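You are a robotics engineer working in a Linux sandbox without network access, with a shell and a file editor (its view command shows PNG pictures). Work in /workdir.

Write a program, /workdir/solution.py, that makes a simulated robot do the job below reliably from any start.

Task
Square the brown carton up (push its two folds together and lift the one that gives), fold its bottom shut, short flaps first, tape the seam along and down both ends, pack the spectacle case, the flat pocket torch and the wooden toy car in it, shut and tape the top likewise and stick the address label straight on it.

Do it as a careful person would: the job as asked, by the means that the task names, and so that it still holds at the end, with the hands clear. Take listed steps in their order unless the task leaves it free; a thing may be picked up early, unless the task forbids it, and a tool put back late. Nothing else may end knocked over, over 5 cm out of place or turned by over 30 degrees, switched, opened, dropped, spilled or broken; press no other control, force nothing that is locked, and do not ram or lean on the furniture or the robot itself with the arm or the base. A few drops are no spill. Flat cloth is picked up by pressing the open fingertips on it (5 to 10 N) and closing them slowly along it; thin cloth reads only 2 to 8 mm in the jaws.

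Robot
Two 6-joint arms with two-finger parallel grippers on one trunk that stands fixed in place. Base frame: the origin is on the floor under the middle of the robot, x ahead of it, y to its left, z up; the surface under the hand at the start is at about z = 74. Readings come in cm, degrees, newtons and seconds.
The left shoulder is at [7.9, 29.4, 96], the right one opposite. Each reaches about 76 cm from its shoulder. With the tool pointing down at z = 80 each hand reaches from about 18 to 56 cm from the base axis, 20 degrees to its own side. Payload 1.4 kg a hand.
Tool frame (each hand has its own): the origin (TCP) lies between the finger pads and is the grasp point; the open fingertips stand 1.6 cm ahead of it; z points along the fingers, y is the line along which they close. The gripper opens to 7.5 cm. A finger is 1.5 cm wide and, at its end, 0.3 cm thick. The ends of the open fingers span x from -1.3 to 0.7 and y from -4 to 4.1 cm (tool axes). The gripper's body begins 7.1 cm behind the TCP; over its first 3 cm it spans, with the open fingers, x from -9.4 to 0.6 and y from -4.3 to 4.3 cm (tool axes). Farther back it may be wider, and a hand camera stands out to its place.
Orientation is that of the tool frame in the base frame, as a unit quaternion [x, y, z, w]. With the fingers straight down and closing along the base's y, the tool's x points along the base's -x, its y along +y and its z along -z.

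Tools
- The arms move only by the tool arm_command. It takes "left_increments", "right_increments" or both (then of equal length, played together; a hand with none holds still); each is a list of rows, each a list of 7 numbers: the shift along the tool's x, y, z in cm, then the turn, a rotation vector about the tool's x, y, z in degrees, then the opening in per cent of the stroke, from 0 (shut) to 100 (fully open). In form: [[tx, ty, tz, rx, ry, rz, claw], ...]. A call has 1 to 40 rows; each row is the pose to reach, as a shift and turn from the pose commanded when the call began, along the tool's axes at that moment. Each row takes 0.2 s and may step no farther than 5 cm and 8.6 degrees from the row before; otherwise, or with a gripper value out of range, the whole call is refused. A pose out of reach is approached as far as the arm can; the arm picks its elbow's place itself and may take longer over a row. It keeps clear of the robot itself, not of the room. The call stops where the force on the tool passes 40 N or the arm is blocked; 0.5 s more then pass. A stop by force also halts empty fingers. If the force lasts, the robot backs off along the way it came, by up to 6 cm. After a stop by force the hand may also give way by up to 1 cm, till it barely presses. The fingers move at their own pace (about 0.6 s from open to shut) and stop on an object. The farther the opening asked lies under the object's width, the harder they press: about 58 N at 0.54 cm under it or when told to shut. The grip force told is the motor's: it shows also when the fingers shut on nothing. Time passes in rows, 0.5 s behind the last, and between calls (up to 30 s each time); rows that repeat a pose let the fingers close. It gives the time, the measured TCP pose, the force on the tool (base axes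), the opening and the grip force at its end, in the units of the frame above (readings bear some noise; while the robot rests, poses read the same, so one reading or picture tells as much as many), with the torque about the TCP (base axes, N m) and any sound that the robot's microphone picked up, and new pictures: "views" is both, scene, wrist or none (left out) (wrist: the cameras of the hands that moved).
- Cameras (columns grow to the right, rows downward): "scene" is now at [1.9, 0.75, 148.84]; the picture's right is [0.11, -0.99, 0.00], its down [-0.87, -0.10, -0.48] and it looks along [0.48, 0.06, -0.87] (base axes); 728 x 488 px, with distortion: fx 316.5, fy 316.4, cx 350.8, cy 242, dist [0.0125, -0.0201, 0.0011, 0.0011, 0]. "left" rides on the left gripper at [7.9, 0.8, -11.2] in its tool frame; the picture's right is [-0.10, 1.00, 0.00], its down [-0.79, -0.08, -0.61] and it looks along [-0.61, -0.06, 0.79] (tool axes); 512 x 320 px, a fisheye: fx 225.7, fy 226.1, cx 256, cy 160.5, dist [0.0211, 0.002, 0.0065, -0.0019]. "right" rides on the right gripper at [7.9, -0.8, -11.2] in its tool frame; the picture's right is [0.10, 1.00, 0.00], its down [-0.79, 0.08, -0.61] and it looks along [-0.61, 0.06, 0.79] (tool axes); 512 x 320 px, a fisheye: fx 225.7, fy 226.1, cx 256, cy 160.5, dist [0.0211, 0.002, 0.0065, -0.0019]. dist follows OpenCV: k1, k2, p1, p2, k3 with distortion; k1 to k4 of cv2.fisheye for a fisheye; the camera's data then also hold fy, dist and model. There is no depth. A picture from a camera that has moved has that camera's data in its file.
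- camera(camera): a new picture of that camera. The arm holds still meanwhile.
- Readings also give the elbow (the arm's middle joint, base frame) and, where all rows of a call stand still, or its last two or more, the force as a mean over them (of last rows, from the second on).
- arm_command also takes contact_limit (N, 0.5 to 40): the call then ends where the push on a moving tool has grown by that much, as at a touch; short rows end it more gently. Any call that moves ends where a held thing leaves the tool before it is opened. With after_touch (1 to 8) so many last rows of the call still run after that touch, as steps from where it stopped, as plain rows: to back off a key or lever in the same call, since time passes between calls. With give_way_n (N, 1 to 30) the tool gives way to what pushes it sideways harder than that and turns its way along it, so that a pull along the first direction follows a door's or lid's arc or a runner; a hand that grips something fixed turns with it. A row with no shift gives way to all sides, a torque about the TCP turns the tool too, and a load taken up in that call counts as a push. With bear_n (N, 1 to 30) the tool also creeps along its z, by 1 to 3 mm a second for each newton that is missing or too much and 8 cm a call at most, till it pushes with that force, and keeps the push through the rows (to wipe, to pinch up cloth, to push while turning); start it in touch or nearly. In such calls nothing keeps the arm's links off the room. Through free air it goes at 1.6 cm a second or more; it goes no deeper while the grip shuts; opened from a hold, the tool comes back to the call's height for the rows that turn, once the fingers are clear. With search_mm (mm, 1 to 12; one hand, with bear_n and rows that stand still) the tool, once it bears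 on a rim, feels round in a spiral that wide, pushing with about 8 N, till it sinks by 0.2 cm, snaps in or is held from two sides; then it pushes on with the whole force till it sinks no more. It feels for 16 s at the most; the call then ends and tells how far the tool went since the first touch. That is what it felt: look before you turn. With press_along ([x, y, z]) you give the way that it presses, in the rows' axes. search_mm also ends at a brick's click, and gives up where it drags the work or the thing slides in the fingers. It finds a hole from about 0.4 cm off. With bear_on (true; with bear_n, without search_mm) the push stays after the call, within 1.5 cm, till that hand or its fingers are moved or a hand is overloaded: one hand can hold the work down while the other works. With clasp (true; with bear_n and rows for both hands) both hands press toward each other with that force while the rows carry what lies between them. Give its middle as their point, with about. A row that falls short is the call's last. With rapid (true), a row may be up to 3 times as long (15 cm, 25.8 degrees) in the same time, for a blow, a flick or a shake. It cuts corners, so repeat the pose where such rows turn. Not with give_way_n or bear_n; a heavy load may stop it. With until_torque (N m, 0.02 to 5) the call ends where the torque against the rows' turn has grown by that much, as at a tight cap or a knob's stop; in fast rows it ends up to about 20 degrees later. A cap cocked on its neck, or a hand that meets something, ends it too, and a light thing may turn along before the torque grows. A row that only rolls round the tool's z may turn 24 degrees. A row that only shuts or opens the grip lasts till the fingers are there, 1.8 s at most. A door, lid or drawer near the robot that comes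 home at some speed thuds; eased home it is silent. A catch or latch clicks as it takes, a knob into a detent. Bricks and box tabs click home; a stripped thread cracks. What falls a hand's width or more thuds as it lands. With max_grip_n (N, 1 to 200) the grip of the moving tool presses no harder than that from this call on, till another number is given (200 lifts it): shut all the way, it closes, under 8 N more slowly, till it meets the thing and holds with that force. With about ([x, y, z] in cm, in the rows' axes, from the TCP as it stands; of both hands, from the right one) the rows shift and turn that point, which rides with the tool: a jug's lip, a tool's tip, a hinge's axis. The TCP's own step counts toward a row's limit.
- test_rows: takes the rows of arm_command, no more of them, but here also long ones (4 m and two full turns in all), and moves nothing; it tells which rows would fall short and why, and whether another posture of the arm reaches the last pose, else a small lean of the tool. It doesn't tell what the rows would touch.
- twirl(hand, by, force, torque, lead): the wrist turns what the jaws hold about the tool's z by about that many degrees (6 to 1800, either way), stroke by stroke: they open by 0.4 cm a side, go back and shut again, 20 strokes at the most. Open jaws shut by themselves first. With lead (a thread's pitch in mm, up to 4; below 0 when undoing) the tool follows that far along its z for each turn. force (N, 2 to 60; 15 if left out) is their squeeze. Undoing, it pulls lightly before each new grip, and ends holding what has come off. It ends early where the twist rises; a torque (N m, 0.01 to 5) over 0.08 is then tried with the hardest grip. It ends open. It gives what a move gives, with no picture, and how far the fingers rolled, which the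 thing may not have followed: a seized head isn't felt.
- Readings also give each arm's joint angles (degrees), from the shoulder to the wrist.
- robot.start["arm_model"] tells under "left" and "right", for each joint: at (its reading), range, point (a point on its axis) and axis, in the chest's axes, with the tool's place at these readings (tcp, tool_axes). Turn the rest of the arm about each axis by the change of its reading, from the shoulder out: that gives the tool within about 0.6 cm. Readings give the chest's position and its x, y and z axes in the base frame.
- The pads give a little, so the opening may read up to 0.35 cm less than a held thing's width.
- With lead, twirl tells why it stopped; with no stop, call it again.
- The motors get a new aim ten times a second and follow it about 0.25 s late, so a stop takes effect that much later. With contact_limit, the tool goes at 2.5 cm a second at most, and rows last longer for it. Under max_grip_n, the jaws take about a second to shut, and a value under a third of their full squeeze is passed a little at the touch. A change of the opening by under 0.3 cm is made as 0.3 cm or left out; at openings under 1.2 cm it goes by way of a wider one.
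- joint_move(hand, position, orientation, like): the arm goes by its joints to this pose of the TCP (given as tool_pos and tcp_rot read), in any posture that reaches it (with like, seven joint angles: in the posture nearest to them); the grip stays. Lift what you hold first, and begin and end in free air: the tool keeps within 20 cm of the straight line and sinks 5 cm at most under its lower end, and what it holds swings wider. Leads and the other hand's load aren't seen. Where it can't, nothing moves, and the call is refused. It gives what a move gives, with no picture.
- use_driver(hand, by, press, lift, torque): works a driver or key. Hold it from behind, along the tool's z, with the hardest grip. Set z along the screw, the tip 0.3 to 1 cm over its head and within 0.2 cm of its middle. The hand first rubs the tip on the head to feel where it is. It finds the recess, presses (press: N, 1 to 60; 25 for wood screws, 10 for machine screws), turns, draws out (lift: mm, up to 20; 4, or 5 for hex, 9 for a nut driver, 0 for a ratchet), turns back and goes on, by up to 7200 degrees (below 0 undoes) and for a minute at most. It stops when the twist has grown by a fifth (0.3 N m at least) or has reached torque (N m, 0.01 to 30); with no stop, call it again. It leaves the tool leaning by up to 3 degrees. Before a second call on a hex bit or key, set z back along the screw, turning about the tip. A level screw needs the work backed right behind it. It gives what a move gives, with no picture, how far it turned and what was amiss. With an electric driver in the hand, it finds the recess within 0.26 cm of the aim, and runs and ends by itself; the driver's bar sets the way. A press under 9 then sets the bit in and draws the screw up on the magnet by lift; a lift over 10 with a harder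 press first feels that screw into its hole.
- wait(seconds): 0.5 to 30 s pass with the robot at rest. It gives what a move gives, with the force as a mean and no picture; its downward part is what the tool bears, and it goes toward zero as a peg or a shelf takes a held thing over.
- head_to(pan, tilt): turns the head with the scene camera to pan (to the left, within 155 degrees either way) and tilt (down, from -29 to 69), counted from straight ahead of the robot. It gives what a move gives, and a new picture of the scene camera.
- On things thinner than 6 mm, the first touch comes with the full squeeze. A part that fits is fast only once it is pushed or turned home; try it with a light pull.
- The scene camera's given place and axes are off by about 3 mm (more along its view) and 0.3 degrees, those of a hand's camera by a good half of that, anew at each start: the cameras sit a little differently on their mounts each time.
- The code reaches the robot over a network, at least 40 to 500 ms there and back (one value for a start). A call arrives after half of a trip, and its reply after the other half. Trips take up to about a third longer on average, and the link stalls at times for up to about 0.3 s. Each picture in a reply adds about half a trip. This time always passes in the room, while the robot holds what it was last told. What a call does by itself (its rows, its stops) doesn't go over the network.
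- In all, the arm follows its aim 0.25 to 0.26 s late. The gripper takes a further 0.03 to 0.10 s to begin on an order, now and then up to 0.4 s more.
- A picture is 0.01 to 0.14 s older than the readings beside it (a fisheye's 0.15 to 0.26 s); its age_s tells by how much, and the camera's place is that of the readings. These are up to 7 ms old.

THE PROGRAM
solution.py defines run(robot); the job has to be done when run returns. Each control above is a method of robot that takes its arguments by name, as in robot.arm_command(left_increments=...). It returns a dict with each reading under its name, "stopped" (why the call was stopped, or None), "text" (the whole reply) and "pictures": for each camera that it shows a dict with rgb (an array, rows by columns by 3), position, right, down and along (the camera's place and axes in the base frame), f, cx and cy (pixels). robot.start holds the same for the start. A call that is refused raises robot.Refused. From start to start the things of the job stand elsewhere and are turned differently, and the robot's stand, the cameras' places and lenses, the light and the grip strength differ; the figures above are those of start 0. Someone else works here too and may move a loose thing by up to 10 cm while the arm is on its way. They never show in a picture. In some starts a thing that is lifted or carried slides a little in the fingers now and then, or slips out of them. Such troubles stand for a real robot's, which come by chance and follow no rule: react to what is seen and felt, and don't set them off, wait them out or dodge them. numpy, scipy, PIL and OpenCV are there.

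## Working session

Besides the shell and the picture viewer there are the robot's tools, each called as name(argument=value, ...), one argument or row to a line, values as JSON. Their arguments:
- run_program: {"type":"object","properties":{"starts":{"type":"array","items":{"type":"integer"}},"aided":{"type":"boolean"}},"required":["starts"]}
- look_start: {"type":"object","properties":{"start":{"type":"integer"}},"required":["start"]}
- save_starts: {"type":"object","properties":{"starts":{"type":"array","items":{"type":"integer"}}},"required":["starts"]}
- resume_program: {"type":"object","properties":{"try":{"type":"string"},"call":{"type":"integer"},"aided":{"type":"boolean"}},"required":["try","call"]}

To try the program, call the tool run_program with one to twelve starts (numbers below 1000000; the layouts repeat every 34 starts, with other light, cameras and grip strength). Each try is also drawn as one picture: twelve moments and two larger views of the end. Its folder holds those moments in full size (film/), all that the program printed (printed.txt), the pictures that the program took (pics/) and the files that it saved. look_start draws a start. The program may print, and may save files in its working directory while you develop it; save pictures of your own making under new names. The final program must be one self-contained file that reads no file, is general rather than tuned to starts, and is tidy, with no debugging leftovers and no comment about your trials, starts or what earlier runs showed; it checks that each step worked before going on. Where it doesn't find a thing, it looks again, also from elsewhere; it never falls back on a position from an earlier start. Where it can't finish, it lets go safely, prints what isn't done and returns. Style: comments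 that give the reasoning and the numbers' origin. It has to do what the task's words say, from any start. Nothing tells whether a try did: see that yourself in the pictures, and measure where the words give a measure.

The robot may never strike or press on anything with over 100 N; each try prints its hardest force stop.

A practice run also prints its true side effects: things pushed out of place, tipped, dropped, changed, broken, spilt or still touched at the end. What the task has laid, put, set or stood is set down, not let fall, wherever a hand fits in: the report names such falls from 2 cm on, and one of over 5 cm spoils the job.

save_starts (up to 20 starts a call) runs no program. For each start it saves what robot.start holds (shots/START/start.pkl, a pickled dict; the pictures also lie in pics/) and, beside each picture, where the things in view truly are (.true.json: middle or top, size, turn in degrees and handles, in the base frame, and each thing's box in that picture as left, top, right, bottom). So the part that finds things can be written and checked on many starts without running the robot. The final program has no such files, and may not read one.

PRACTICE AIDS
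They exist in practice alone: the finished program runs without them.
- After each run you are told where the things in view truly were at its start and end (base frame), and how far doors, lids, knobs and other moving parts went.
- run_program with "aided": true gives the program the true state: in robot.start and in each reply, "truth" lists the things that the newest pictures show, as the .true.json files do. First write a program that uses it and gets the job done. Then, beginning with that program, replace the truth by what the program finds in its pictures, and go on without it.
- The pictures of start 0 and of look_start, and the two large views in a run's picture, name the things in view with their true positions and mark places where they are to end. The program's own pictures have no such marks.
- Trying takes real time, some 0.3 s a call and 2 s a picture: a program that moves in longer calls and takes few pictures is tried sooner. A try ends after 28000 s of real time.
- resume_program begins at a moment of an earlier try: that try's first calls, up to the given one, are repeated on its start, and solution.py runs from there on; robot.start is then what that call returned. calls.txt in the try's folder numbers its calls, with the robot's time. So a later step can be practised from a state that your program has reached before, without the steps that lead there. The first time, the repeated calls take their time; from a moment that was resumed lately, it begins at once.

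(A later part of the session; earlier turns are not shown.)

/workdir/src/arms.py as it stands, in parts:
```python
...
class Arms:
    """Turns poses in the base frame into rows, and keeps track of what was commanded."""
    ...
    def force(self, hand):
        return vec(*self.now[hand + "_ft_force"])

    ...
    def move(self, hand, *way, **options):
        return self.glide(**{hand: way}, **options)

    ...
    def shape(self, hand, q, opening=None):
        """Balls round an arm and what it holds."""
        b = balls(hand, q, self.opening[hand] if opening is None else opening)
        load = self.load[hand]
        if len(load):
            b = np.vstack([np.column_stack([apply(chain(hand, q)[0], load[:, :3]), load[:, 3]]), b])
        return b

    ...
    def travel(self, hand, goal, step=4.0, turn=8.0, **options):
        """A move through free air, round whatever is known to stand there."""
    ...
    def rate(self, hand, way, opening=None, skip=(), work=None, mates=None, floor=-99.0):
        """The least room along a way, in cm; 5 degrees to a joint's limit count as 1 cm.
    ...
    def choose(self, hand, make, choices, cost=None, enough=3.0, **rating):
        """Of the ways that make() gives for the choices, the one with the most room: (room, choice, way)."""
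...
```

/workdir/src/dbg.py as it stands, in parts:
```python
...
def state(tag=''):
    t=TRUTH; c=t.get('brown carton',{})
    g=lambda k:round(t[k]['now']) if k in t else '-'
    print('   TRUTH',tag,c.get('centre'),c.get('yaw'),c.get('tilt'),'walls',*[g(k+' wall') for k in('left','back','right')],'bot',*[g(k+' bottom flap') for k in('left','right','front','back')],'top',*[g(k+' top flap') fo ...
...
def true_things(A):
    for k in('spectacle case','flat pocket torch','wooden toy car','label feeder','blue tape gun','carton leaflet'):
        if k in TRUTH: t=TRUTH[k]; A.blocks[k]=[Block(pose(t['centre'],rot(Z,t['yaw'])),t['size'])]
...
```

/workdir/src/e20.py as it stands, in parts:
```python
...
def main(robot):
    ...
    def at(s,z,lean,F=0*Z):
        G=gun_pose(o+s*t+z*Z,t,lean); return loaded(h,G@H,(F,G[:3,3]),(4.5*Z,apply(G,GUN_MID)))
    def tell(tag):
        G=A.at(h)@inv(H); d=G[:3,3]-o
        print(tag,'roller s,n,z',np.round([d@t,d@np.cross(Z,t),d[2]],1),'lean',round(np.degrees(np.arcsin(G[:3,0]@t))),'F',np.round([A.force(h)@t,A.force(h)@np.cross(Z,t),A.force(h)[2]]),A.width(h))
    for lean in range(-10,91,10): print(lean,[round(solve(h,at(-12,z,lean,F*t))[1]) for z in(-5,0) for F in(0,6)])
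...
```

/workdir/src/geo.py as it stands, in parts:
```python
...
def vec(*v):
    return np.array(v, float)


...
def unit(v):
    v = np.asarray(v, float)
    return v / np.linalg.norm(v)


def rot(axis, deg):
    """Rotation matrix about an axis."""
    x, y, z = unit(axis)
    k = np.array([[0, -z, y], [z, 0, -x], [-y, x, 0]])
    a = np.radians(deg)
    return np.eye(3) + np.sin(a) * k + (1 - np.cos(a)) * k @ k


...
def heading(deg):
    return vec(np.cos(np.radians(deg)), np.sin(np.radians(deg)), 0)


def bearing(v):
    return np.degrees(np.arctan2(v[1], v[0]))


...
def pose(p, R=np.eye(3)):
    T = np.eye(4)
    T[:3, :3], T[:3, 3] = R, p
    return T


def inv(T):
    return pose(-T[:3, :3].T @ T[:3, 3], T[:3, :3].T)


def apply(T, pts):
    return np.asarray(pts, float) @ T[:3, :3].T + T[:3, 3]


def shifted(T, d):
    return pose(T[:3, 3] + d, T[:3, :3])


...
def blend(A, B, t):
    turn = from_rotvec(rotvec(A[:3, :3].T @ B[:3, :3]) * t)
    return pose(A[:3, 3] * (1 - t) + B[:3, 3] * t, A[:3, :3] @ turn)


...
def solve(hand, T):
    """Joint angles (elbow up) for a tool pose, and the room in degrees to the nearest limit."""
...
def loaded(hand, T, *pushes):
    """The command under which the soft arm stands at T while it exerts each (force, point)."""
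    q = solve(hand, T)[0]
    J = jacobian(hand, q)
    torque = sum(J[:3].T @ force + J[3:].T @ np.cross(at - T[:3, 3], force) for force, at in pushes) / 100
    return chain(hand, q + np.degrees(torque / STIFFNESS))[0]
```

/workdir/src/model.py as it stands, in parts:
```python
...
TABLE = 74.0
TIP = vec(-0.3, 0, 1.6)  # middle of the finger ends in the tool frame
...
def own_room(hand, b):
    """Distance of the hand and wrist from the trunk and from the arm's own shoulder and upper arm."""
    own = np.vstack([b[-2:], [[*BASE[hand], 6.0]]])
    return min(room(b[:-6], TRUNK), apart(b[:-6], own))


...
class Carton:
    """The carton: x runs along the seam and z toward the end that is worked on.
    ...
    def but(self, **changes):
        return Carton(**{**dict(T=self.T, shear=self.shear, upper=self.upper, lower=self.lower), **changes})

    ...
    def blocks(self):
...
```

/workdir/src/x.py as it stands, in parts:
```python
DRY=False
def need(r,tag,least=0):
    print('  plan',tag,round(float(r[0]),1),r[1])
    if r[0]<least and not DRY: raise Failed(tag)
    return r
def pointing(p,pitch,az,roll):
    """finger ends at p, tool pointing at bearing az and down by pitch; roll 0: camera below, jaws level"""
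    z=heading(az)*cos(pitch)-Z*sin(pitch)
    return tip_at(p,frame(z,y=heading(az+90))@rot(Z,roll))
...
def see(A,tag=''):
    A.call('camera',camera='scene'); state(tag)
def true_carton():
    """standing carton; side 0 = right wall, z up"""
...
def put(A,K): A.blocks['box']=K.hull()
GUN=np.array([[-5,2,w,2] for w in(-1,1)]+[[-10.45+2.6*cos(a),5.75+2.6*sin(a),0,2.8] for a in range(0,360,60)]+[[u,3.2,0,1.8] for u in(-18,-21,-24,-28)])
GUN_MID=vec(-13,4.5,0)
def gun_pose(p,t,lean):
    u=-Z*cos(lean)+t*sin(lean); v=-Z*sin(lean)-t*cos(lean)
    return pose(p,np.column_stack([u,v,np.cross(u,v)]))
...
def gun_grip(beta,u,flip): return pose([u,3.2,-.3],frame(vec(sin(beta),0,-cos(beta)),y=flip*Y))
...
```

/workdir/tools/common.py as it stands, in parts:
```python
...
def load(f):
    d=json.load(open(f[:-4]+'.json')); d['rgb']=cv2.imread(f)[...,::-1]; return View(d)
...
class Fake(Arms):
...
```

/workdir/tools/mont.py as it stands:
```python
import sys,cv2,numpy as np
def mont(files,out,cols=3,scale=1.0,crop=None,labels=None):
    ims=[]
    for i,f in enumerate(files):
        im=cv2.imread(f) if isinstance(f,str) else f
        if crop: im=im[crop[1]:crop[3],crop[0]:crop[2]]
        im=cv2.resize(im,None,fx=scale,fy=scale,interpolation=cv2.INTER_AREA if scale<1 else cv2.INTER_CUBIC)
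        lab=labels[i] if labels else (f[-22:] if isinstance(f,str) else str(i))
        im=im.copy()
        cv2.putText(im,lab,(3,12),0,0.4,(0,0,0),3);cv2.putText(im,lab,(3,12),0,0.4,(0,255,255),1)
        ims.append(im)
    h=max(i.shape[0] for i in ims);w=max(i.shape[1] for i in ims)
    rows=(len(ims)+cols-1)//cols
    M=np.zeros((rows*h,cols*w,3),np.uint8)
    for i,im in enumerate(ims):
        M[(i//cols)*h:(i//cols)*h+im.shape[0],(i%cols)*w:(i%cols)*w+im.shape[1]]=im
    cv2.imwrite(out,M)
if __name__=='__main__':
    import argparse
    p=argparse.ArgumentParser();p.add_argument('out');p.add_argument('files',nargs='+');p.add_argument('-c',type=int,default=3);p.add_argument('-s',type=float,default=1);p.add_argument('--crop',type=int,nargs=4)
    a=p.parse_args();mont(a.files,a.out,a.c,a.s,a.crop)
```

View /workdir/view/lay.png

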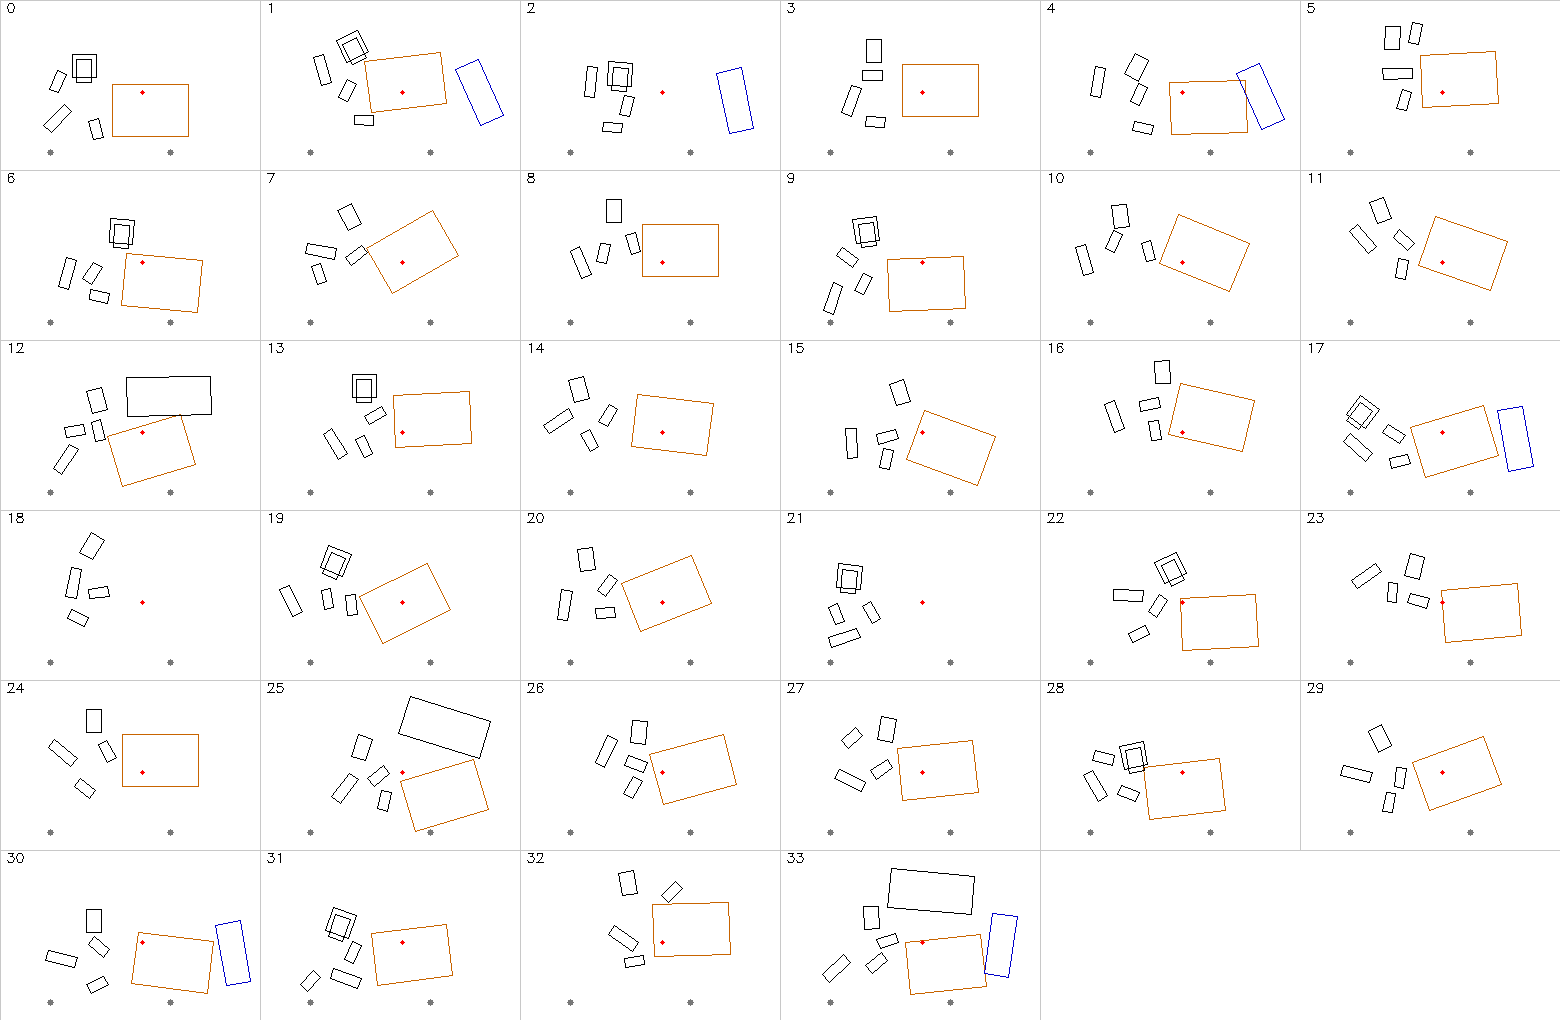

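```bash
cd /workdir; cat > tools/_a.py <<'E'
from common import *
exec(open('/workdir/src/x.py').read())
A=Fake(); h='right'; A.opening[h]=2.2
def sc(H,o,t,s,z,lean,F):
    G=gun_pose(o+s*t+z*Z,t,lean); T=G@H; q,m=solve(h,T)
    if m<0: return m
    m2=solve(h,loaded(h,T,(F*t,G[:3,3]),(4.5*Z,apply(G,GUN_MID))))[1]
    b=A.shape(h,q)
    return min(m,m2,5*own_room(h,b),5*((b[:,2]-b[:,3]).min()-TABLE))
for END in(-40,-50):
  for top in (92.5,84.9):
    print('end',END,'top',top)
    for x in range(54,33,-4):
        row=''
        for y in range(-8,-37,-4):
            best=(-99,)
            for b in(10,20,30):
              H=gun_grip(b,-19.5,-1); A.load[h]=np.column_stack([apply(inv(H),GUN[:,:3]),GUN[:,3]])
              for a in range(100,171,10):
                t=heading(a); o=vec(x,y,top); m=99
                for w in((12.55,-5,END,-3),(13.5,1.2,END,0),(-12.55,-5,3,3),(-14,1.2,3,0),(0,1.2,-15,0),(16,-5,END,0)):
                    m=min(m,sc(H,o,t,*w))
                    if m<best[0]: break
                if m>best[0]: best=(m,a,b)
            row+=' %3d/%3d/%2d'%best if len(best)>1 else '    -      '
        print(x,row)
E
./py tools/_a.py
```

```text
end -40 top 92.5
54   39/120/10  40/110/10  42/110/10  45/110/10  41/110/10  44/100/10  43/100/10  33/100/10
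50   42/120/10  44/120/10  43/120/10  41/110/10  42/110/10  40/100/10  41/100/10  36/100/10
46   37/120/10  38/120/10  40/120/10  36/120/20  38/110/10  35/110/20  37/100/10  35/100/20
42   31/120/10  32/120/10  31/120/10  33/120/10  32/120/20  30/110/10  32/100/10  31/100/20
38   21/120/20  22/120/30  22/120/30  23/110/10  25/110/10  26/110/10  25/100/10  25/100/20
34   15/110/10  15/110/10  15/110/10  17/110/30  18/110/30  18/110/30  20/110/30  20/100/30
end -40 top 84.9
54   43/120/10  42/120/10  42/110/10  41/110/10  42/110/20  41/100/10  42/100/20  36/100/20
50   42/120/10  41/120/10  40/120/20  41/110/10  38/110/20  40/100/10  37/100/20  39/100/20
46   36/120/10  36/120/10  36/120/10  35/110/10  34/120/30  35/110/20  34/110/30  34/100/20
42   25/110/10  26/110/10  27/110/10  29/110/10  29/110/10  29/100/10  30/110/30  29/100/20
38   20/120/30  20/120/30  20/120/30  20/110/30  21/110/30  22/100/10  22/100/30  25/100/20
34   18/120/30  17/110/30  17/110/30  17/110/30  18/110/30  18/110/30  20/110/30  20/100/30
end -50 top 92.5
54   39/120/10  37/120/10  38/110/10  40/110/10  41/110/10  39/100/10  42/100/10  33/100/10
50   37/130/10  38/120/10  40/120/10  37/120/10  38/110/10  36/110/10  38/100/10  36/100/10
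46   32/120/10  33/120/10  34/120/10  36/120/10  32/110/10  34/110/10  33/100/10  33/100/10
42   27/120/10  25/120/10  24/120/10  25/110/10  27/120/10  28/110/10  27/100/10  28/100/10
38   16/110/10  17/110/10  18/110/10  19/110/10  20/110/10  21/110/10  21/110/10  23/100/10
34   11/110/10  12/120/30  10/110/10  10/110/10  12/110/30  13/110/10  14/110/10  15/100/10
end -50 top 84.9
54   41/120/10  37/120/10  38/110/10  37/110/10  36/100/10  37/100/10  34/100/20  36/100/20
50   35/120/10  35/120/10  33/110/10  35/110/10  36/120/20  34/100/10  35/110/20  34/100/20
46   30/120/10  30/120/10  30/120/10  30/110/10  31/110/10  29/100/10  30/100/10  29/100/20
42   21/110/10  22/110/10  23/110/10  24/110/10  24/110/10  24/110/10  27/100/10  23/100/20
38   11/100/10  12/100/10  13/100/10  15/100/10  16/100/10  18/100/10  20/100/10  17/100/20
34   11/120/30  11/120/30  11/110/30  11/110/30  11/100/30  11/100/30  11/100/30  11/100/30
```

```bash
cd /workdir; cat src/x.py - > src/e22.py <<'E'
def main(robot):
    A=Arms(robot); h='right'; H=KEEP['H']; see(A); K=true_carton().but(upper=None); put(A,K); true_things(A); A.blocks.pop('blue tape gun',0)
    A.load[h]=np.column_stack([apply(inv(H),GUN[:,:3]),GUN[:,3]])
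    A.move(h,shifted(A.aim[h],vec(-2,-18,0)))
    P=A.at('left'); A.move('left',shifted(P,2*Z-1*K.seam),step=1,hold=3,views='scene'); state('free')
    goal=Carton(pose([47,-18,K.middle[2]],rot(Z,-65)))
    def hold(K,up=0): return pointing(K.middle+(5.4+up)*Z,40,bearing(K.seam)*.6-25,0)
    A.opening['left']=7.5
    way=[Carton(blend(K.T,goal.T,f)) for f in np.linspace(0,1,6)]
    Hh=inv(K.T)@pointing(K.middle+5.4*Z,35,bearing(K.seam)+10,0)
    A.move('left',shifted(K.T@Hh,2*Z),loaded('left',K.T@Hh,(-8*Z,K.middle+5.4*Z)),step=1.5,hold=2)
    A.move('left',*[loaded('left',k.T@Hh,(-8*Z+3*unit(goal.middle-K.middle),k.middle+5.4*Z)) for k in way],step=1,turn=3); A.move('left',shifted(goal.T@Hh,3*Z),views='scene'); state('dragged')
    KEEP.update(KT=true_carton().T)
E
./build e22 034 && ./py tools/dry.py 034 | head -20
```

```text
resume 034_start0 151 logidx 6
```

resume_program(
  try="034_start0",
  call=151,
  aided=true,
)

```text
start 0: the program ran to its end; ended at 362 s after 6 calls; force stops 0; side effects: lost gun is still touched; picture: runs/036_start0/film.png
truly, at the start (base frame, cm): brown carton middle [37.0, -12.0, 74.2], turned -90.0 degrees; spectacle case middle [32.8, 26.2, 75.7], turned -44.0 degrees; brown carton inside top [32.5, -12.0, 82.3], turned -90.0 degrees; flat pocket torch middle [51.1, 25.9, 75.5], turned 157.0 degrees; wooden toy car middle [27.4, 6.9, 75.9], turned -165.0 degrees; address label middle [56.5, 13.0, 81.5], turned -90.0 degrees; brown carton left bottom flap middle [28.3, -9.0, 74.8], turned to 0.0 degrees (shut 90.0, open 0.0); brown carton front bottom flap middle [27.9, -12.0, 74.2], turned to 0.0 degrees (shut 90.0, open 0.0); brown carton left wall middle [37.0, -9.0, 74.8], turned to 2.0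 degrees (shut 90.0, open 0.0); brown carton back bottom flap middle [27.9, -28.0, 75.1], turned to 0.0 degrees (shut 90.0, open 0.0); label feeder middle [59.1, 13.0, 77.7], turned -90.0 degrees; brown carton left top flap middle [45.7, -9.0, 74.8], turned to 0.0 degrees (shut 90.0, open 0.0); brown carton back wall middle [37.0, -28.0, 75.1], turned to 178.0 degrees (shut 90.0, open 0.0); brown carton front top flap middle [46.1, -12.0, 74.2], turned to 0.0 degrees (shut 90.0, open 0.0); brown carton back top flap middle [46.1, -28.0, 75.1], turned to 0.0 degrees (shut 90.0, open 0.0)
truly, at the end (base frame, cm): brown carton middle [34.5, -9.6, 87.1], turned -87.0 degrees; spectacle case middle [32.8, 26.2, 75.7], turned -44.0 degrees; brown carton inside top [42.7, -9.1, 91.6], turned -87.0 degrees; wooden toy car middle [27.4, 6.9, 75.9], turned -165.0 degrees; brown carton right bottom flap middle [43.2, -16.5, 91.0], turned to 102.2 degrees (shut 90.0, open 0.0); blue tape gun middle [35.4, -48.1, 111.6], turned 91.0 degrees; brown carton back bottom flap middle [46.8, -9.2, 92.2], turned to 90.7 degrees (shut 90.0, open 0.0); brown carton right wall middle [43.4, -20.4, 87.1], turned to 88.7 degrees (shut 90.0, open 0.0); brown carton front bottom flap middle [38.6, -9.3, 92.2], turned to 90.6 degrees (shut 90.0, open 0.0); brown carton back wall middle [50.9, -9.0, 87.1], turned to 91.3 degrees (shut 90.0, open 0.0); brown carton left bottom flap middle [42.2, -2.1, 91.2], turned to 98.7 degrees (shut 90.0, open 0.0); brown carton back top flap middle [50.8, -9.0, 78.0], turned to 1.4 degrees (shut 90.0, open 0.0); brown carton left wall middle [42.1, 1.9, 87.1], turned to 88.7 degrees (shut 90.0, open 0.0); brown carton front top flap middle [34.6, -9.6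, 78.0], turned to 0.4 degrees (shut 90.0, open 0.0); brown carton left top flap middle [42.1, 2.0, 78.4], turned to -1.1 degrees (shut 90.0, open 0.0); carton leaflet middle [74.9, -26.0, 87.3], turned -90.0 degrees
truly, parts that move: brown carton left bottom flap turns from 90 (shut) to 0 (open) degrees: 0 at the start, 0 to 102.9 on the way, 98.7 at the end; brown carton front bottom flap turns from 90 (shut) to 0 (open) degrees: 0 at the start, 0 to 90.8 on the way, 90.6 at the end; brown carton left wall turns from 90 (shut) to 0 (open) degrees: 2 at the start, 2 to 88.7 on the way, 88.7 at the end; brown carton back bottom flap turns from 90 (shut) to 0 (open) degrees: 0 at the start, 0 to 90.8 on the way, 90.7 at the end; brown carton left top flap turns from 90 (shut) to 0 (open) degrees: 0 at the start, -1.1 to 0 on the way, -1.1 at the end; brown carton back wall turns from 90 (shut) to 0 (open) degrees: 178 at the start, 91.3 to 178 on the way, 91.3 at the end; brown carton front top flap turns from 90 (shut) to 0 (open) degrees: 0 at the start, -2.3 to 0.5 on the way, 0.4 at the end; brown carton back top flap turns from 90 (shut) to 0 (open) degrees: 0 at the start, 0 to 7 on the way, 1.4 at the end
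```

```bash
cd /workdir; ./show 220; d=$(./last); ./py tools/mont.py view/m.png $(ls $d/pics/*_scene.png | tail -2) -c 2 -s 2 --crop 180 80 520 340
```

```text
   TRUTH  [36.7, -1.6, 87.1] -104.0 90 walls 89 91 - bot 103 102 91 91 top -1 - 0 2
   TRUTH free [36.7, -1.6, 87.1] -104.0 90 walls 89 91 - bot 99 102 91 91 top -1 - 0 2
   TRUTH dragged [34.5, -9.6, 87.1] -87.0 90 walls 89 91 89 bot 99 102 91 91 top -1 - 0 1
```

View /workdir/view/m.png

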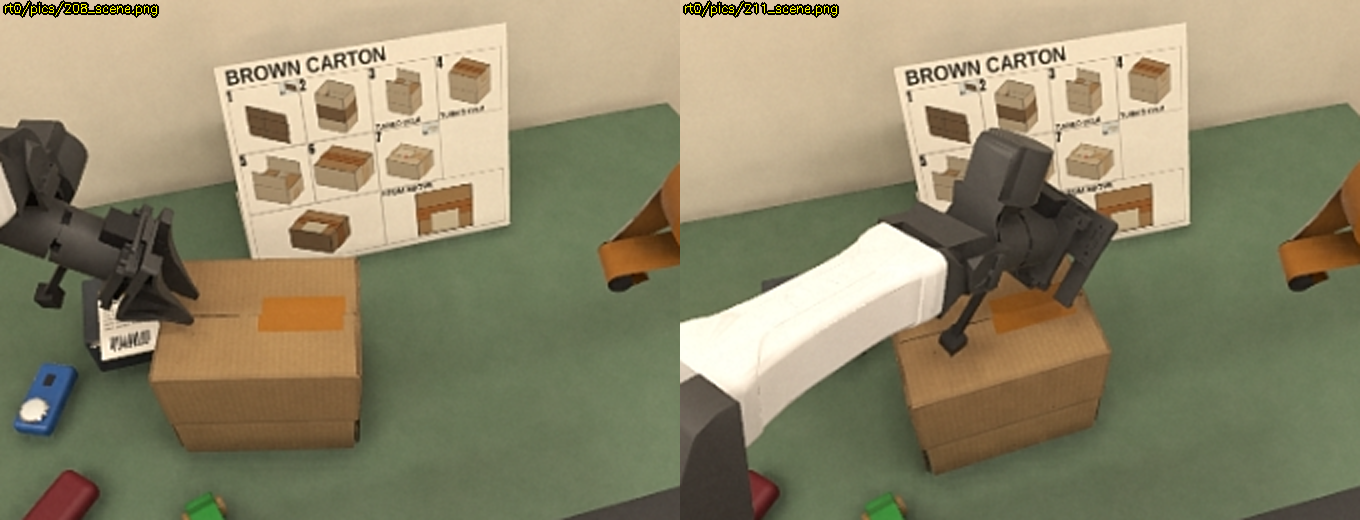

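```bash
cd /workdir
cat src/x.py - > src/e23.py <<'E'
def main(robot):
    A=Arms(robot); h='right'; H=KEEP['H']; see(A); true_things(A); A.blocks.pop('blue tape gun',0)
    A.load[h]=np.column_stack([apply(inv(H),GUN[:,:3]),GUN[:,3]])
    goal=Carton(pose([48,-19,87.1],rot(Z,-62)))
    for i in range(2):
        K=true_carton().but(upper=None)
        way=[Carton(blend(K.T,goal.T,f)) for f in np.linspace(0,1.15,6)]
        Hh=inv(K.T)@pointing(K.middle+5.4*Z,35,bearing(K.seam)+5,0)
        A.move('left',shifted(K.T@Hh,2*Z),loaded('left',K.T@Hh,(-8*Z,K.middle+5.4*Z)),step=1.5,hold=2)
        A.move('left',*[loaded('left',k.T@Hh,(-8*Z+3*unit(goal.middle-K.middle),k.middle+5.4*Z)) for k in way],step=1,turn=3); A.move('left',shifted(way[-1].T@Hh,3*Z),views='scene'); state('dragged')
    K=true_carton().but(upper=None) if not DRY else goal.but(upper=None); put(A,K); KEEP.update(KT=K.T)
    t=-K.seam; o=K.middle+5.4*Z; n=np.cross(t,Z)
    def at(s,z,lean,F=0*Z):
        G=gun_pose(o+s*t+z*Z,t,lean); return loaded(h,G@H,(F,G[:3,3]),(4.5*Z,apply(G,GUN_MID)))
    def tell(tag):
        G=A.at(h)@inv(H); d=G[:3,3]-o
        print(tag,'roller s,n,z',np.round([d@t,d@n,d[2]],1),'lean',round(np.degrees(np.arcsin(G[:3,0]@t))),'F',np.round([A.force(h)@t,A.force(h)@n,A.force(h)[2]]))
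    run=[(-3,1.2,-10),(5,1.2,-10),(12.5,1.2,-15),(12.55,-1,-45),(12.55,-5,-45),(16,-5,-45)]
    mates=[A.shape(h,solve(h,at(*w))[0]) for w in run]
    r=need(A.choose('left',lambda s,p,az,ro:[pointing(o+s*t+6*n,p,az,ro)]*6,[(-2,2,6),(20,35,50),range(-110,-39,15),(-90,-45,0,45,90)],cost=lambda s,p,az,ro:abs(ro)*.003,opening=0,skip=['box'],work=[K.blocks()]*6,mates=mates),'pin')
    P=r[2][0]; A.opening['left']=0; A.travel('left',shifted(P,4*Z)); A.move('left',loaded('left',P,(-10*Z,apply(P,TIP))),step=1,hold=2)
    A.travel(h,at(-3,5,-10),step=2.5,turn=5)
    def go(tag,*w,**k): A.move(h,*[at(*a) for a in w],step=k.pop('step',.5),turn=3,**k); tell(tag)
    D=-4*Z
    go('down',(-3,1.2,-10,D),hold=2); go('roll',(1,1.2,-10,D)); go('lift1',(1,2.3,-10),hold=15); go('down',(1,1.2,-10,D)); go('roll',(3,1.2,-10,D))
    go('hop2',(3,2.2,-10),(5,2.2,-10),(5,1.2,-10,D)); go('roll',(6,1.2,-10,D))
    go('hop4',(6,2.2,-10),(10,2.2,-10),(10,1.2,-10,D),views='scene')
    go('edge',(11.35,1.2,-15,D)); go('corner',(12.2,.6,-15,-1*Z),(12.4,-.3,-20),(12.2,-.6,-25,-1.5*t),step=.3)
    go('lean',(11.8,-1,-45,-2.5*t)); go('wall',(11.8,-3,-45,-2.5*t)); go('wall',(11.8,-5,-45,-2.5*t),views='scene'); state()
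    for s in(14,16,19,23): go('off',(s,-5,-45),step=1)
E
./build e23 036 && ./py tools/dry.py 036 | grep -v roller
```

```text
  plan pin 0.3 (6, 20, -95, -90)resume 036_start0 157 logidx 6
```

```bash
cd /workdir; cat > tools/_a.py <<'E'
from common import *
exec(open('/workdir/src/x.py').read())
A=Fake(); h='right'; A.opening[h]=2.2
H=gun_grip(20,-19.5,-1); A.load[h]=np.column_stack([apply(inv(H),GUN[:,:3]),GUN[:,3]])
for top in(92.5,84.9):
 for x,y in((48,-19),(46,-14),(44,-20),(46,-26)):
  for a in(100,115,130,145):
    t=heading(a); n=np.cross(t,Z); o=vec(x,y,top); K=Carton(pose(o-5.4*Z,rot(Z,a-180)),upper=None,lower=None)
    run=[(-3,1.2,-10),(5,1.2,-10),(12.5,1.2,-15),(12.55,-1,-45),(12.55,-5,-45),(15,-5,-45)]
    W=[gun_pose(o+s*t+z*Z,t,l)@H for s,z,l in run]
    mates=[A.shape(h,solve(h,T)[0]) for T in W]
    out=''
    for name,ss,nn in(('far',(-6,0,6,9),(6,)),('near',(-6,0,6,9),(-6,))):
        r=A.choose('left',lambda s,m,p,az,ro:[pointing(o+s*t+m*n,p,az,ro)]*6,[ss,nn,(20,35,50,65),range(-125,-19,15),(-90,-45,0,45,90)],opening=0,work=[K.blocks()]*6,mates=mates)
        out+=f' {name} {r[0]:.1f} {r[1]}'
    print(top,x,y,a,'R %.1f'%A.rate(h,W),out)
E
./py tools/_a.py
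```

```text
92.5 48 -19 100 R 5.1  far -1.0 (-6, 6, 20, -20, 90) near 1.9 (-6, -6, 20, -20, 90)
92.5 48 -19 115 R 6.9  far 0.8 (9, 6, 20, -95, -90) near -0.5 (-6, -6, 20, -20, 90)
92.5 48 -19 130 R 8.1  far 3.0 (6, 6, 20, -95, -90) near -1.5 (0, -6, 35, -95, -90)
92.5 48 -19 145 R 5.1  far 3.0 (0, 6, 20, -95, 45) near -1.4 (6, -6, 20, -110, -90)
92.5 46 -14 100 R 4.4  far -2.9 (-6, 6, 20, -20, 90) near 0.8 (9, -6, 20, -35, 90)
92.5 46 -14 115 R 5.9  far -0.9 (9, 6, 20, -95, -90) near -2.9 (-6, -6, 50, -20, 90)
92.5 46 -14 130 R 6.8  far 3.0 (6, 6, 20, -95, -90) near -1.9 (9, -6, 20, -125, -90)
92.5 46 -14 145 R 5.9  far 3.0 (-6, 6, 20, -95, 45) near -1.2 (0, -6, 20, -110, -90)
92.5 44 -20 100 R 4.5  far -1.8 (-6, 6, 20, -20, 90) near 1.9 (-6, -6, 20, -20, 90)
92.5 44 -20 115 R 5.9  far 0.9 (9, 6, 20, -95, -90) near -2.3 (-6, -6, 20, -20, 90)
92.5 44 -20 130 R 6.6  far 3.0 (0, 6, 20, -95, 0) near -1.3 (-6, -6, 20, -95, -90)
92.5 44 -20 145 R 4.6  far 3.0 (-6, 6, 20, -95, 45) near -1.4 (6, -6, 20, -110, -90)
92.5 46 -26 100 R 5.5  far -2.0 (6, 6, 20, -95, -45) near 1.7 (0, -6, 20, -20, 90)
92.5 46 -26 115 R 7.2  far 1.9 (9, 6, 20, -95, -45) near -1.0 (0, -6, 20, -20, 90)
92.5 46 -26 130 R 5.7  far 3.0 (6, 6, 20, -95, -90) near -2.0 (-6, -6, 20, -80, -90)
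92.5 46 -26 145 R 3.8  far 3.0 (0, 6, 20, -95, 45) near -1.0 (6, -6, 20, -110, -90)
84.9 48 -19 100 R 5.1  far -1.1 (-6, 6, 20, -20, 90) near 0.1 (-6, -6, 20, -20, 90)
84.9 48 -19 115 R 6.9  far 0.9 (9, 6, 20, -95, -90) near -3.0 (-6, -6, 35, -20, 90)
84.9 48 -19 130 R 6.0  far 3.0 (6, 6, 20, -95, -90) near -2.0 (0, -6, 35, -95, -90)
84.9 48 -19 145 R 2.3  far 3.0 (0, 6, 20, -95, 0) near -1.4 (6, -6, 20, -110, -90)
84.9 46 -14 100 R 4.4  far -2.5 (9, 6, 50, -65, 0) near -1.2 (9, -6, 20, -35, 90)
84.9 46 -14 115 R 5.9  far 0.7 (9, 6, 20, -95, -90) near -2.5 (9, -6, 65, -65, 90)
84.9 46 -14 130 R 4.5  far 3.0 (6, 6, 20, -110, 0) near -1.6 (6, -6, 20, -125, -90)
84.9 46 -14 145 R 3.2  far 3.0 (-6, 6, 20, -95, 45) near -1.1 (0, -6, 20, -110, -90)
84.9 44 -20 100 R 4.5  far -1.8 (-6, 6, 20, -20, 90) near -0.5 (-6, -6, 35, -20, 90)
84.9 44 -20 115 R 5.7  far 2.2 (9, 6, 20, -110, 0) near -2.5 (9, -6, 65, -65, 90)
84.9 44 -20 130 R 2.9  far 3.0 (0, 6, 20, -95, -45) near -1.4 (-6, -6, 20, -95, -90)
84.9 44 -20 145 R 1.6  far 3.0 (-6, 6, 20, -95, 45) near -1.4 (6, -6, 20, -110, -90)
84.9 46 -26 100 R 5.5  far -2.2 (9, 6, 20, -95, -90) near 0.5 (-6, -6, 20, -35, 90)
84.9 46 -26 115 R 6.9  far 2.0 (9, 6, 20, -95, -45) near -2.6 (9, -6, 20, -80, 90)
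84.9 46 -26 130 R 3.0  far 3.0 (6, 6, 20, -110, 45) near -1.9 (-6, -6, 20, -80, -90)
84.9 46 -26 145 R -0.3  far 3.0 (0, 6, 20, -95, 45) near -1.3 (6, -6, 20, -110, -90)
```

```bash
cd /workdir
sed -i 's/rot(Z,-62)/rot(Z,-48)/; s/for i in range(2):/for i in range(3):/; s/range(-110,-39,15)/range(-125,-39,15)/; s/\[(-2,2,6),/[(-2,2,6,9),/' src/e23.py; ./build e23 036 && ./py tools/dry.py 036 | grep -v roller
```

```text
  plan pin 2.9 (2, 20, -95, 0)resume 036_start0 157 logidx 6
```

resume_program(
  try="036_start0",
  call=157,
  aided=true,
)

```text
start 0: the program ran to its end; ended at 431 s after 30 calls; force stops 0; side effects: lost carton back bottom is still touched; lost gun is still touched; picture: runs/037_start0/film.png
truly, at the start (base frame, cm): brown carton middle [37.0, -12.0, 74.2], turned -90.0 degrees; spectacle case middle [32.8, 26.2, 75.7], turned -44.0 degrees; brown carton inside top [32.5, -12.0, 82.3], turned -90.0 degrees; flat pocket torch middle [51.1, 25.9, 75.5], turned 157.0 degrees; wooden toy car middle [27.4, 6.9, 75.9], turned -165.0 degrees; address label middle [56.5, 13.0, 81.5], turned -90.0 degrees; brown carton left bottom flap middle [28.3, -9.0, 74.8], turned to 0.0 degrees (shut 90.0, open 0.0); brown carton front bottom flap middle [27.9, -12.0, 74.2], turned to 0.0 degrees (shut 90.0, open 0.0); brown carton left wall middle [37.0, -9.0, 74.8], turned to 2.0 degrees (shut 90.0, open 0.0); brown carton back bottom flap middle [27.9, -28.0, 75.1], turned to 0.0 degrees (shut 90.0, open 0.0); label feeder middle [59.1, 13.0, 77.7], turned -90.0 degrees; brown carton left top flap middle [45.7, -9.0, 74.8], turned to 0.0 degrees (shut 90.0, open 0.0); brown carton back wall middle [37.0, -28.0, 75.1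], turned to 178.0 degrees (shut 90.0, open 0.0); brown carton front top flap middle [46.1, -12.0, 74.2], turned to 0.0 degrees (shut 90.0, open 0.0); brown carton back top flap middle [46.1, -28.0, 75.1], turned to 0.0 degrees (shut 90.0, open 0.0)
truly, at the end (base frame, cm): brown carton middle [36.2, -24.6, 87.1], turned -61.0 degrees; spectacle case middle [32.8, 26.2, 75.7], turned -44.0 degrees; brown carton inside top [43.3, -20.7, 91.6], turned -61.0 degrees; flat pocket torch middle [51.1, 25.9, 75.5], turned 157.0 degrees; wooden toy car middle [27.4, 6.9, 75.9], turned -165.0 degrees; address label middle [56.5, 13.0, 81.5], turned -90.0 degrees; blue tape gun middle [31.8, 2.5, 100.7], turned -60.0 degrees; brown carton left bottom flap middle [39.9, -14.6, 91.4], turned to 96.0 degrees (shut 90.0, open 0.0); brown carton left wall middle [38.1, -11.0, 87.1], turned to 88.6 degrees (shut 90.0, open 0.0); brown carton back bottom flap middle [47.1, -19.0, 92.2], turned to 90.8 degrees (shut 90.0, open 0.0); brown carton back wall middle [50.7, -17.0, 87.1], turned to 91.4 degrees (shut 90.0, open 0.0); brown carton front bottom flap middle [39.7, -22.6, 92.2], turned to 90.5 degrees (shut 90.0, open 0.0); brown carton left top flap middle [38.0, -10.9, 78.4], turned to -1.1 degrees (shut 90.0, open 0.0); brown carton back top flap middle [50.8, -17.0, 78.0], turned to -1.5 degrees (shut 90.0, open 0.0); brown carton right bottom flap middle [47.0, -27.1, 90.9], turned to 102.5 degrees (shut 90.0, open 0.0); brown carton right wall middle [48.8, -30.6, 87.1], turned to 88.6 degrees (shut 90.0, open 0.0)
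truly, parts that move: brown carton left bottom flap turns from 90 (shut) to 0 (open) degrees: 0 at the start, 0 to 102.9 on the way, 96 at the end; brown carton front bottom flap turns from 90 (shut) to 0 (open) degrees: 0 at the start, 0 to 90.8 on the way, 90.5 at the end; brown carton left wall turns from 90 (shut) to 0 (open) degrees: 2 at the start, 2 to 88.7 on the way, 88.6 at the end; brown carton back bottom flap turns from 90 (shut) to 0 (open) degrees: 0 at the start, 0 to 90.8 on the way, 90.8 at the end; brown carton left top flap turns from 90 (shut) to 0 (open) degrees: 0 at the start, -1.1 to 0 on the way, -1.1 at the end; brown carton back wall turns from 90 (shut) to 0 (open) degrees: 178 at the start, 91.3 to 178 on the way, 91.4 at the end; brown carton front top flap turns from 90 (shut) to 0 (open) degrees: 0 at the start, -2.3 to 2.9 on the way, 2.9 at the end; brown carton back top flap turns from 90 (shut) to 0 (open) degrees: 0 at the start, -1.5 to 7 on the way, -1.5 at the end
```

```bash
cd /workdir; ./show 160; d=$(./last); ./py tools/mont.py view/m.png $(ls $d/pics/*_scene.png | tail -2) -c 2 -s 2 --crop 180 80 520 340
```

```text
   TRUTH  [34.5, -9.6, 87.1] -87.0 90 walls 89 91 89 bot 99 102 91 91 top -1 - 0 1
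   TRUTH dragged [36.5, -24.3, 87.1] -61.0 90 walls 89 91 89 bot 98 102 91 91 top -1 - 0 2
   TRUTH dragged [36.6, -24.2, 87.1] -61.0 90 walls 89 91 89 bot 98 102 91 91 top -1 - -1 2
   TRUTH dragged [36.5, -24.3, 87.1] -61.0 90 walls 89 91 89 bot 98 102 91 91 top -1 - 0 2
  plan pin 2.1 (9, 20, -95, -45)
#14 t393 r [ 45.5 -22.6 114.1] e [-0.   0.2  0.3] 1 F [-1. -1.  3.] w 2.17  heard: rip
down roller s,n,z [-2.9  0.6  1.8] lean -10 F [-0. -1.  3.]
#15 t396 r [ 43.7 -19.4 114.3] e [ 0.2 -0.1  0.5] 1 F [ 1. -1.  4.] w 2.17  heard: rip
roll roller s,n,z [0.3 0.8 2. ] lean -11 F [-2.  1.  4.]
lift1 roller s,n,z [1.  0.3 2.9] lean -10 F [-0. -1. -5.]
#17 t402 r [ 43.5 -19.3 114.2] e [-0.   0.1  0.5] 1 F [-0. -0.  4.] w 2.17  heard: rip
down roller s,n,z [1.  0.6 1.9] lean -10 F [-0. -0.  4.]
roll roller s,n,z [2.3 1.  2.1] lean -11 F [-1. -0.  1.]
#19 t408 r [ 41.5 -15.6 114.3] e [-0.1  0.2  0.6] 1 F [ 0. -1.  5.] w 2.17  heard: rip
hop2 roller s,n,z [5.2 0.6 2. ] lean -10 F [-1. -0.  5.]
roll roller s,n,z [5.6 0.8 2.1] lean -11 F [-1.  1.  2.]
#21 t414 r [ 39.2 -11.4 114.3] e [0.1 0.1 0.6] 1 F [-1. -0.  4.] w 2.17  heard: rip
hop4 roller s,n,z [10.1  0.7  2. ] lean -10 F [ 0. -1.  4.]
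edge roller s,n,z [11.3  0.7  2.1] lean -15 F [-2. -1. -1.]
corner roller s,n,z [13.1  0.  -0.3] lean -23 F [-0. -1. -5.]
lean roller s,n,z [13.2  0.5 -1.3] lean -42 F [ 4.  0. -4.]
wall roller s,n,z [13.2  0.6 -3. ] lean -42 F [ 4. -0. -2.]
#26 t426 r [ 32.5   0.7 104.1] e [-0.5  1.8 -0.4] 8 F [-1.  2. -2.] w 2.17  heard: rip
wall roller s,n,z [13.2  0.7 -5. ] lean -42 F [ 3. -0. -2.]
   TRUTH  [36.2, -24.6, 87.1] -61.0 90 walls 89 91 89 bot 96 102 90 91 top -1 - - -2
off roller s,n,z [14.3  0.3 -4.7] lean -45 F [-1. -1. -4.]
off roller s,n,z [16.3  0.5 -4.7] lean -44 F [-2. -1. -5.]
off roller s,n,z [19.3  0.3 -4.7] lean -44 F [-3. -1. -5.]
#30 t431 r [ 28.6   7.4 104. ] e [ 1.1 -2.1 -0.5] 3 F [ 0. -2. -5.] w 2.17  right hand out of reach, approached as far as the arm can: row 2 (row 2: the arm wou
off roller s,n,z [20.5  0.3 -4.7] lean -44 F [-2. -1. -5.]
```

View /workdir/view/m.png

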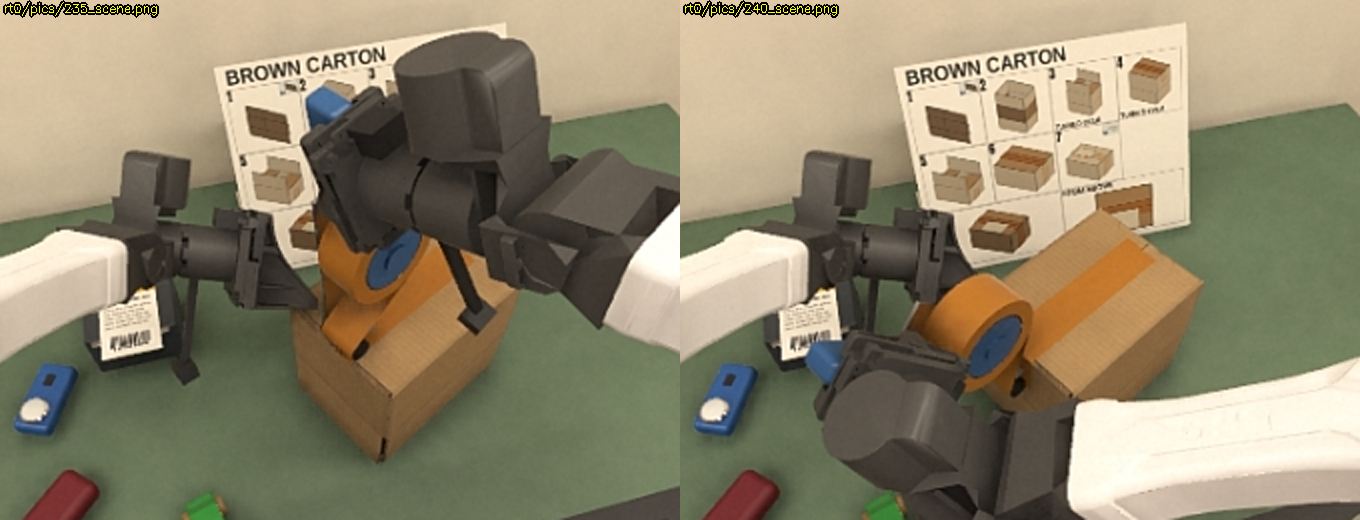

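```bash
cd /workdir
cat src/x.py - > src/e24.py <<'E'
def main(robot):
    A=Arms(robot); h='right'; H=KEEP['H']; see(A); true_things(A); A.blocks.pop('blue tape gun',0)
    A.load[h]=np.column_stack([apply(inv(H),GUN[:,:3]),GUN[:,3]])
    K=Carton(KEEP['KT'],upper=None); put(A,K)
    t=-K.seam; o=K.middle+5.4*Z; n=np.cross(t,Z)
    def at(s,z,lean,F=0*Z):
        G=gun_pose(o+s*t+z*Z,t,lean); return loaded(h,G@H,(F,G[:3,3]),(4.5*Z,apply(G,GUN_MID)))
    def tell(tag):
        G=A.at(h)@inv(H); d=G[:3,3]-o
        print(tag,'s,n,z',np.round([d@t,d@n,d[2]],1),'lean',round(np.degrees(np.arcsin(G[:3,0]@t))),'F',np.round([A.force(h)@t,A.force(h)@n,A.force(h)[2]]))
    def go(tag,*w,**k): A.move(h,*[at(*a) for a in w],step=k.pop('step',.5),turn=3,**k); tell(tag)
    for l in(-36,-30,-24,-18,-12):
        go('tilt',(11.8+(l+45)*.03,-5,l,-2.5*t))
        if 'snap' in A.now['text']: break
    go('off',(17,-5,-25),(17,3,-25),step=1.5,views='scene')
    go('over',(10,8,-10),(-10,8,5),(-16,6,8),(-16,-4.5,8),step=2.5,views='scene')
    go('wall',(-12,-4.5,8,3*t),step=1,hold=2)
    for z in(-2,-.6,0,.4,.8,1.2):
        go('up',(-12,z,8,3*t))
        if (apply(A.at(h)@inv(H),[0,0,0])-o)@t>-10.3: break
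    go('top',(-7,1.2,5,-4*Z)); go('top',(-4,1.2,5,-4*Z),views='scene')
    for s,z in((-4,5),(-4,9),(-8,9),(-12,9),(-16,9),(-22,9)):
        go('away',(s,z,5),step=1.5)
        if 'snap' in A.now['text']: break
    see(A)
E
./build e24 037 183 && ./py tools/dry.py 037 26 | grep -v s,n,z; sed -n '180,186p' runs/037_start0/calls.txt
```

```text
  !! margin right -1.5 [-29.  43. -76.  66.  55. -25.]
180 419.6 s arm_command
181 423.1 s arm_command
182 424.7 s arm_command
183 426.3 s arm_command
184 427.7 s arm_command
185 428.6 s arm_command
186 429.8 s arm_commandresume 037_start0 183 logidx 26
```

resume_program(
  try="037_start0",
  call=183,
  aided=true,
)

```text
start 0: the program ran to its end; ended at 454 s after 17 calls; force stops 0; side effects: lost carton back bottom is still touched; lost gun is still touched; picture: runs/038_start0/film.png
truly, at the start (base frame, cm): brown carton middle [37.0, -12.0, 74.2], turned -90.0 degrees; spectacle case middle [32.8, 26.2, 75.7], turned -44.0 degrees; brown carton inside top [32.5, -12.0, 82.3], turned -90.0 degrees; flat pocket torch middle [51.1, 25.9, 75.5], turned 157.0 degrees; wooden toy car middle [27.4, 6.9, 75.9], turned -165.0 degrees; address label middle [56.5, 13.0, 81.5], turned -90.0 degrees; brown carton left bottom flap middle [28.3, -9.0, 74.8], turned to 0.0 degrees (shut 90.0, open 0.0); brown carton front bottom flap middle [27.9, -12.0, 74.2], turned to 0.0 degrees (shut 90.0, open 0.0); brown carton left wall middle [37.0, -9.0, 74.8], turned to 2.0 degrees (shut 90.0, open 0.0); brown carton back bottom flap middle [27.9, -28.0, 75.1], turned to 0.0 degrees (shut 90.0, open 0.0); label feeder middle [59.1, 13.0, 77.7], turned -90.0 degrees; brown carton left top flap middle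 [45.7, -9.0, 74.8], turned to 0.0 degrees (shut 90.0, open 0.0); brown carton back wall middle [37.0, -28.0, 75.1], turned to 178.0 degrees (shut 90.0, open 0.0); brown carton front top flap middle [46.1, -12.0, 74.2], turned to 0.0 degrees (shut 90.0, open 0.0); brown carton back top flap middle [46.1, -28.0, 75.1], turned to 0.0 degrees (shut 90.0, open 0.0)
truly, at the end (base frame, cm): brown carton middle [36.3, -24.7, 87.1], turned -62.0 degrees; spectacle case middle [32.8, 26.2, 75.7], turned -44.0 degrees; brown carton inside top [43.5, -20.8, 91.6], turned -62.0 degrees; flat pocket torch middle [51.1, 25.9, 75.5], turned 157.0 degrees; wooden toy car middle [27.4, 6.9, 75.9], turned -165.0 degrees; address label middle [56.5, 13.0, 81.5], turned -90.0 degrees; brown carton left bottom flap middle [40.1, -14.7, 91.4], turned to 96.1 degrees (shut 90.0, open 0.0); brown carton left wall middle [38.3, -11.1, 87.1], turned to 88.6 degrees (shut 90.0, open 0.0); blue tape gun middle [52.0, -35.7, 112.2], turned 128.0 degrees; brown carton back bottom flap middle [47.3, -19.1, 92.2], turned to 90.8 degrees (shut 90.0, open 0.0); brown carton front bottom flap middle [39.9, -22.7, 92.2], turned to 90.5 degrees (shut 90.0, open 0.0); brown carton left top flap middle [38.2, -11.0, 78.4], turned to -1.1 degrees (shut 90.0, open 0.0); brown carton right bottom flap middle [47.1, -27.2, 91.0], turned to 102.3 degrees (shut 90.0, open 0.0); brown carton front top flap middle [36.4, -24.6, 78.0], turned to 1.3 degrees (shut 90.0, open 0.0); label feeder middle [59.1, 13.0, 77.7], turned -90.0 degrees; carton leaflet middle [74.9, -26.0, 87.3], turned -90.0 degrees
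truly, parts that move: brown carton left bottom flap turns from 90 (shut) to 0 (open) degrees: 0 at the start, 0 to 98.7 on the way, 96.1 at the end; brown carton front bottom flap turns from 90 (shut) to 0 (open) degrees: 0 at the start, 0 to 90.7 on the way, 90.5 at the end; brown carton left wall turns from 90 (shut) to 0 (open) degrees: 2 at the start, 2 to 88.7 on the way, 88.6 at the end; brown carton back bottom flap turns from 90 (shut) to 0 (open) degrees: 0 at the start, 0 to 90.8 on the way, 90.8 at the end; brown carton left top flap turns from 90 (shut) to 0 (open) degrees: 0 at the start, -1.1 to 0 on the way, -1.1 at the end; brown carton back wall turns from 90 (shut) to 0 (open) degrees: 178 at the start, 91.3 to 178 on the way, 91.4 at the end; brown carton front top flap turns from 90 (shut) to 0 (open) degrees: 0 at the start, -0.9 to 2.9 on the way, 1.3 at the end; brown carton back top flap turns from 90 (shut) to 0 (open) degrees: 0 at the start, 0 to 0 on the way, 0 at the end
```

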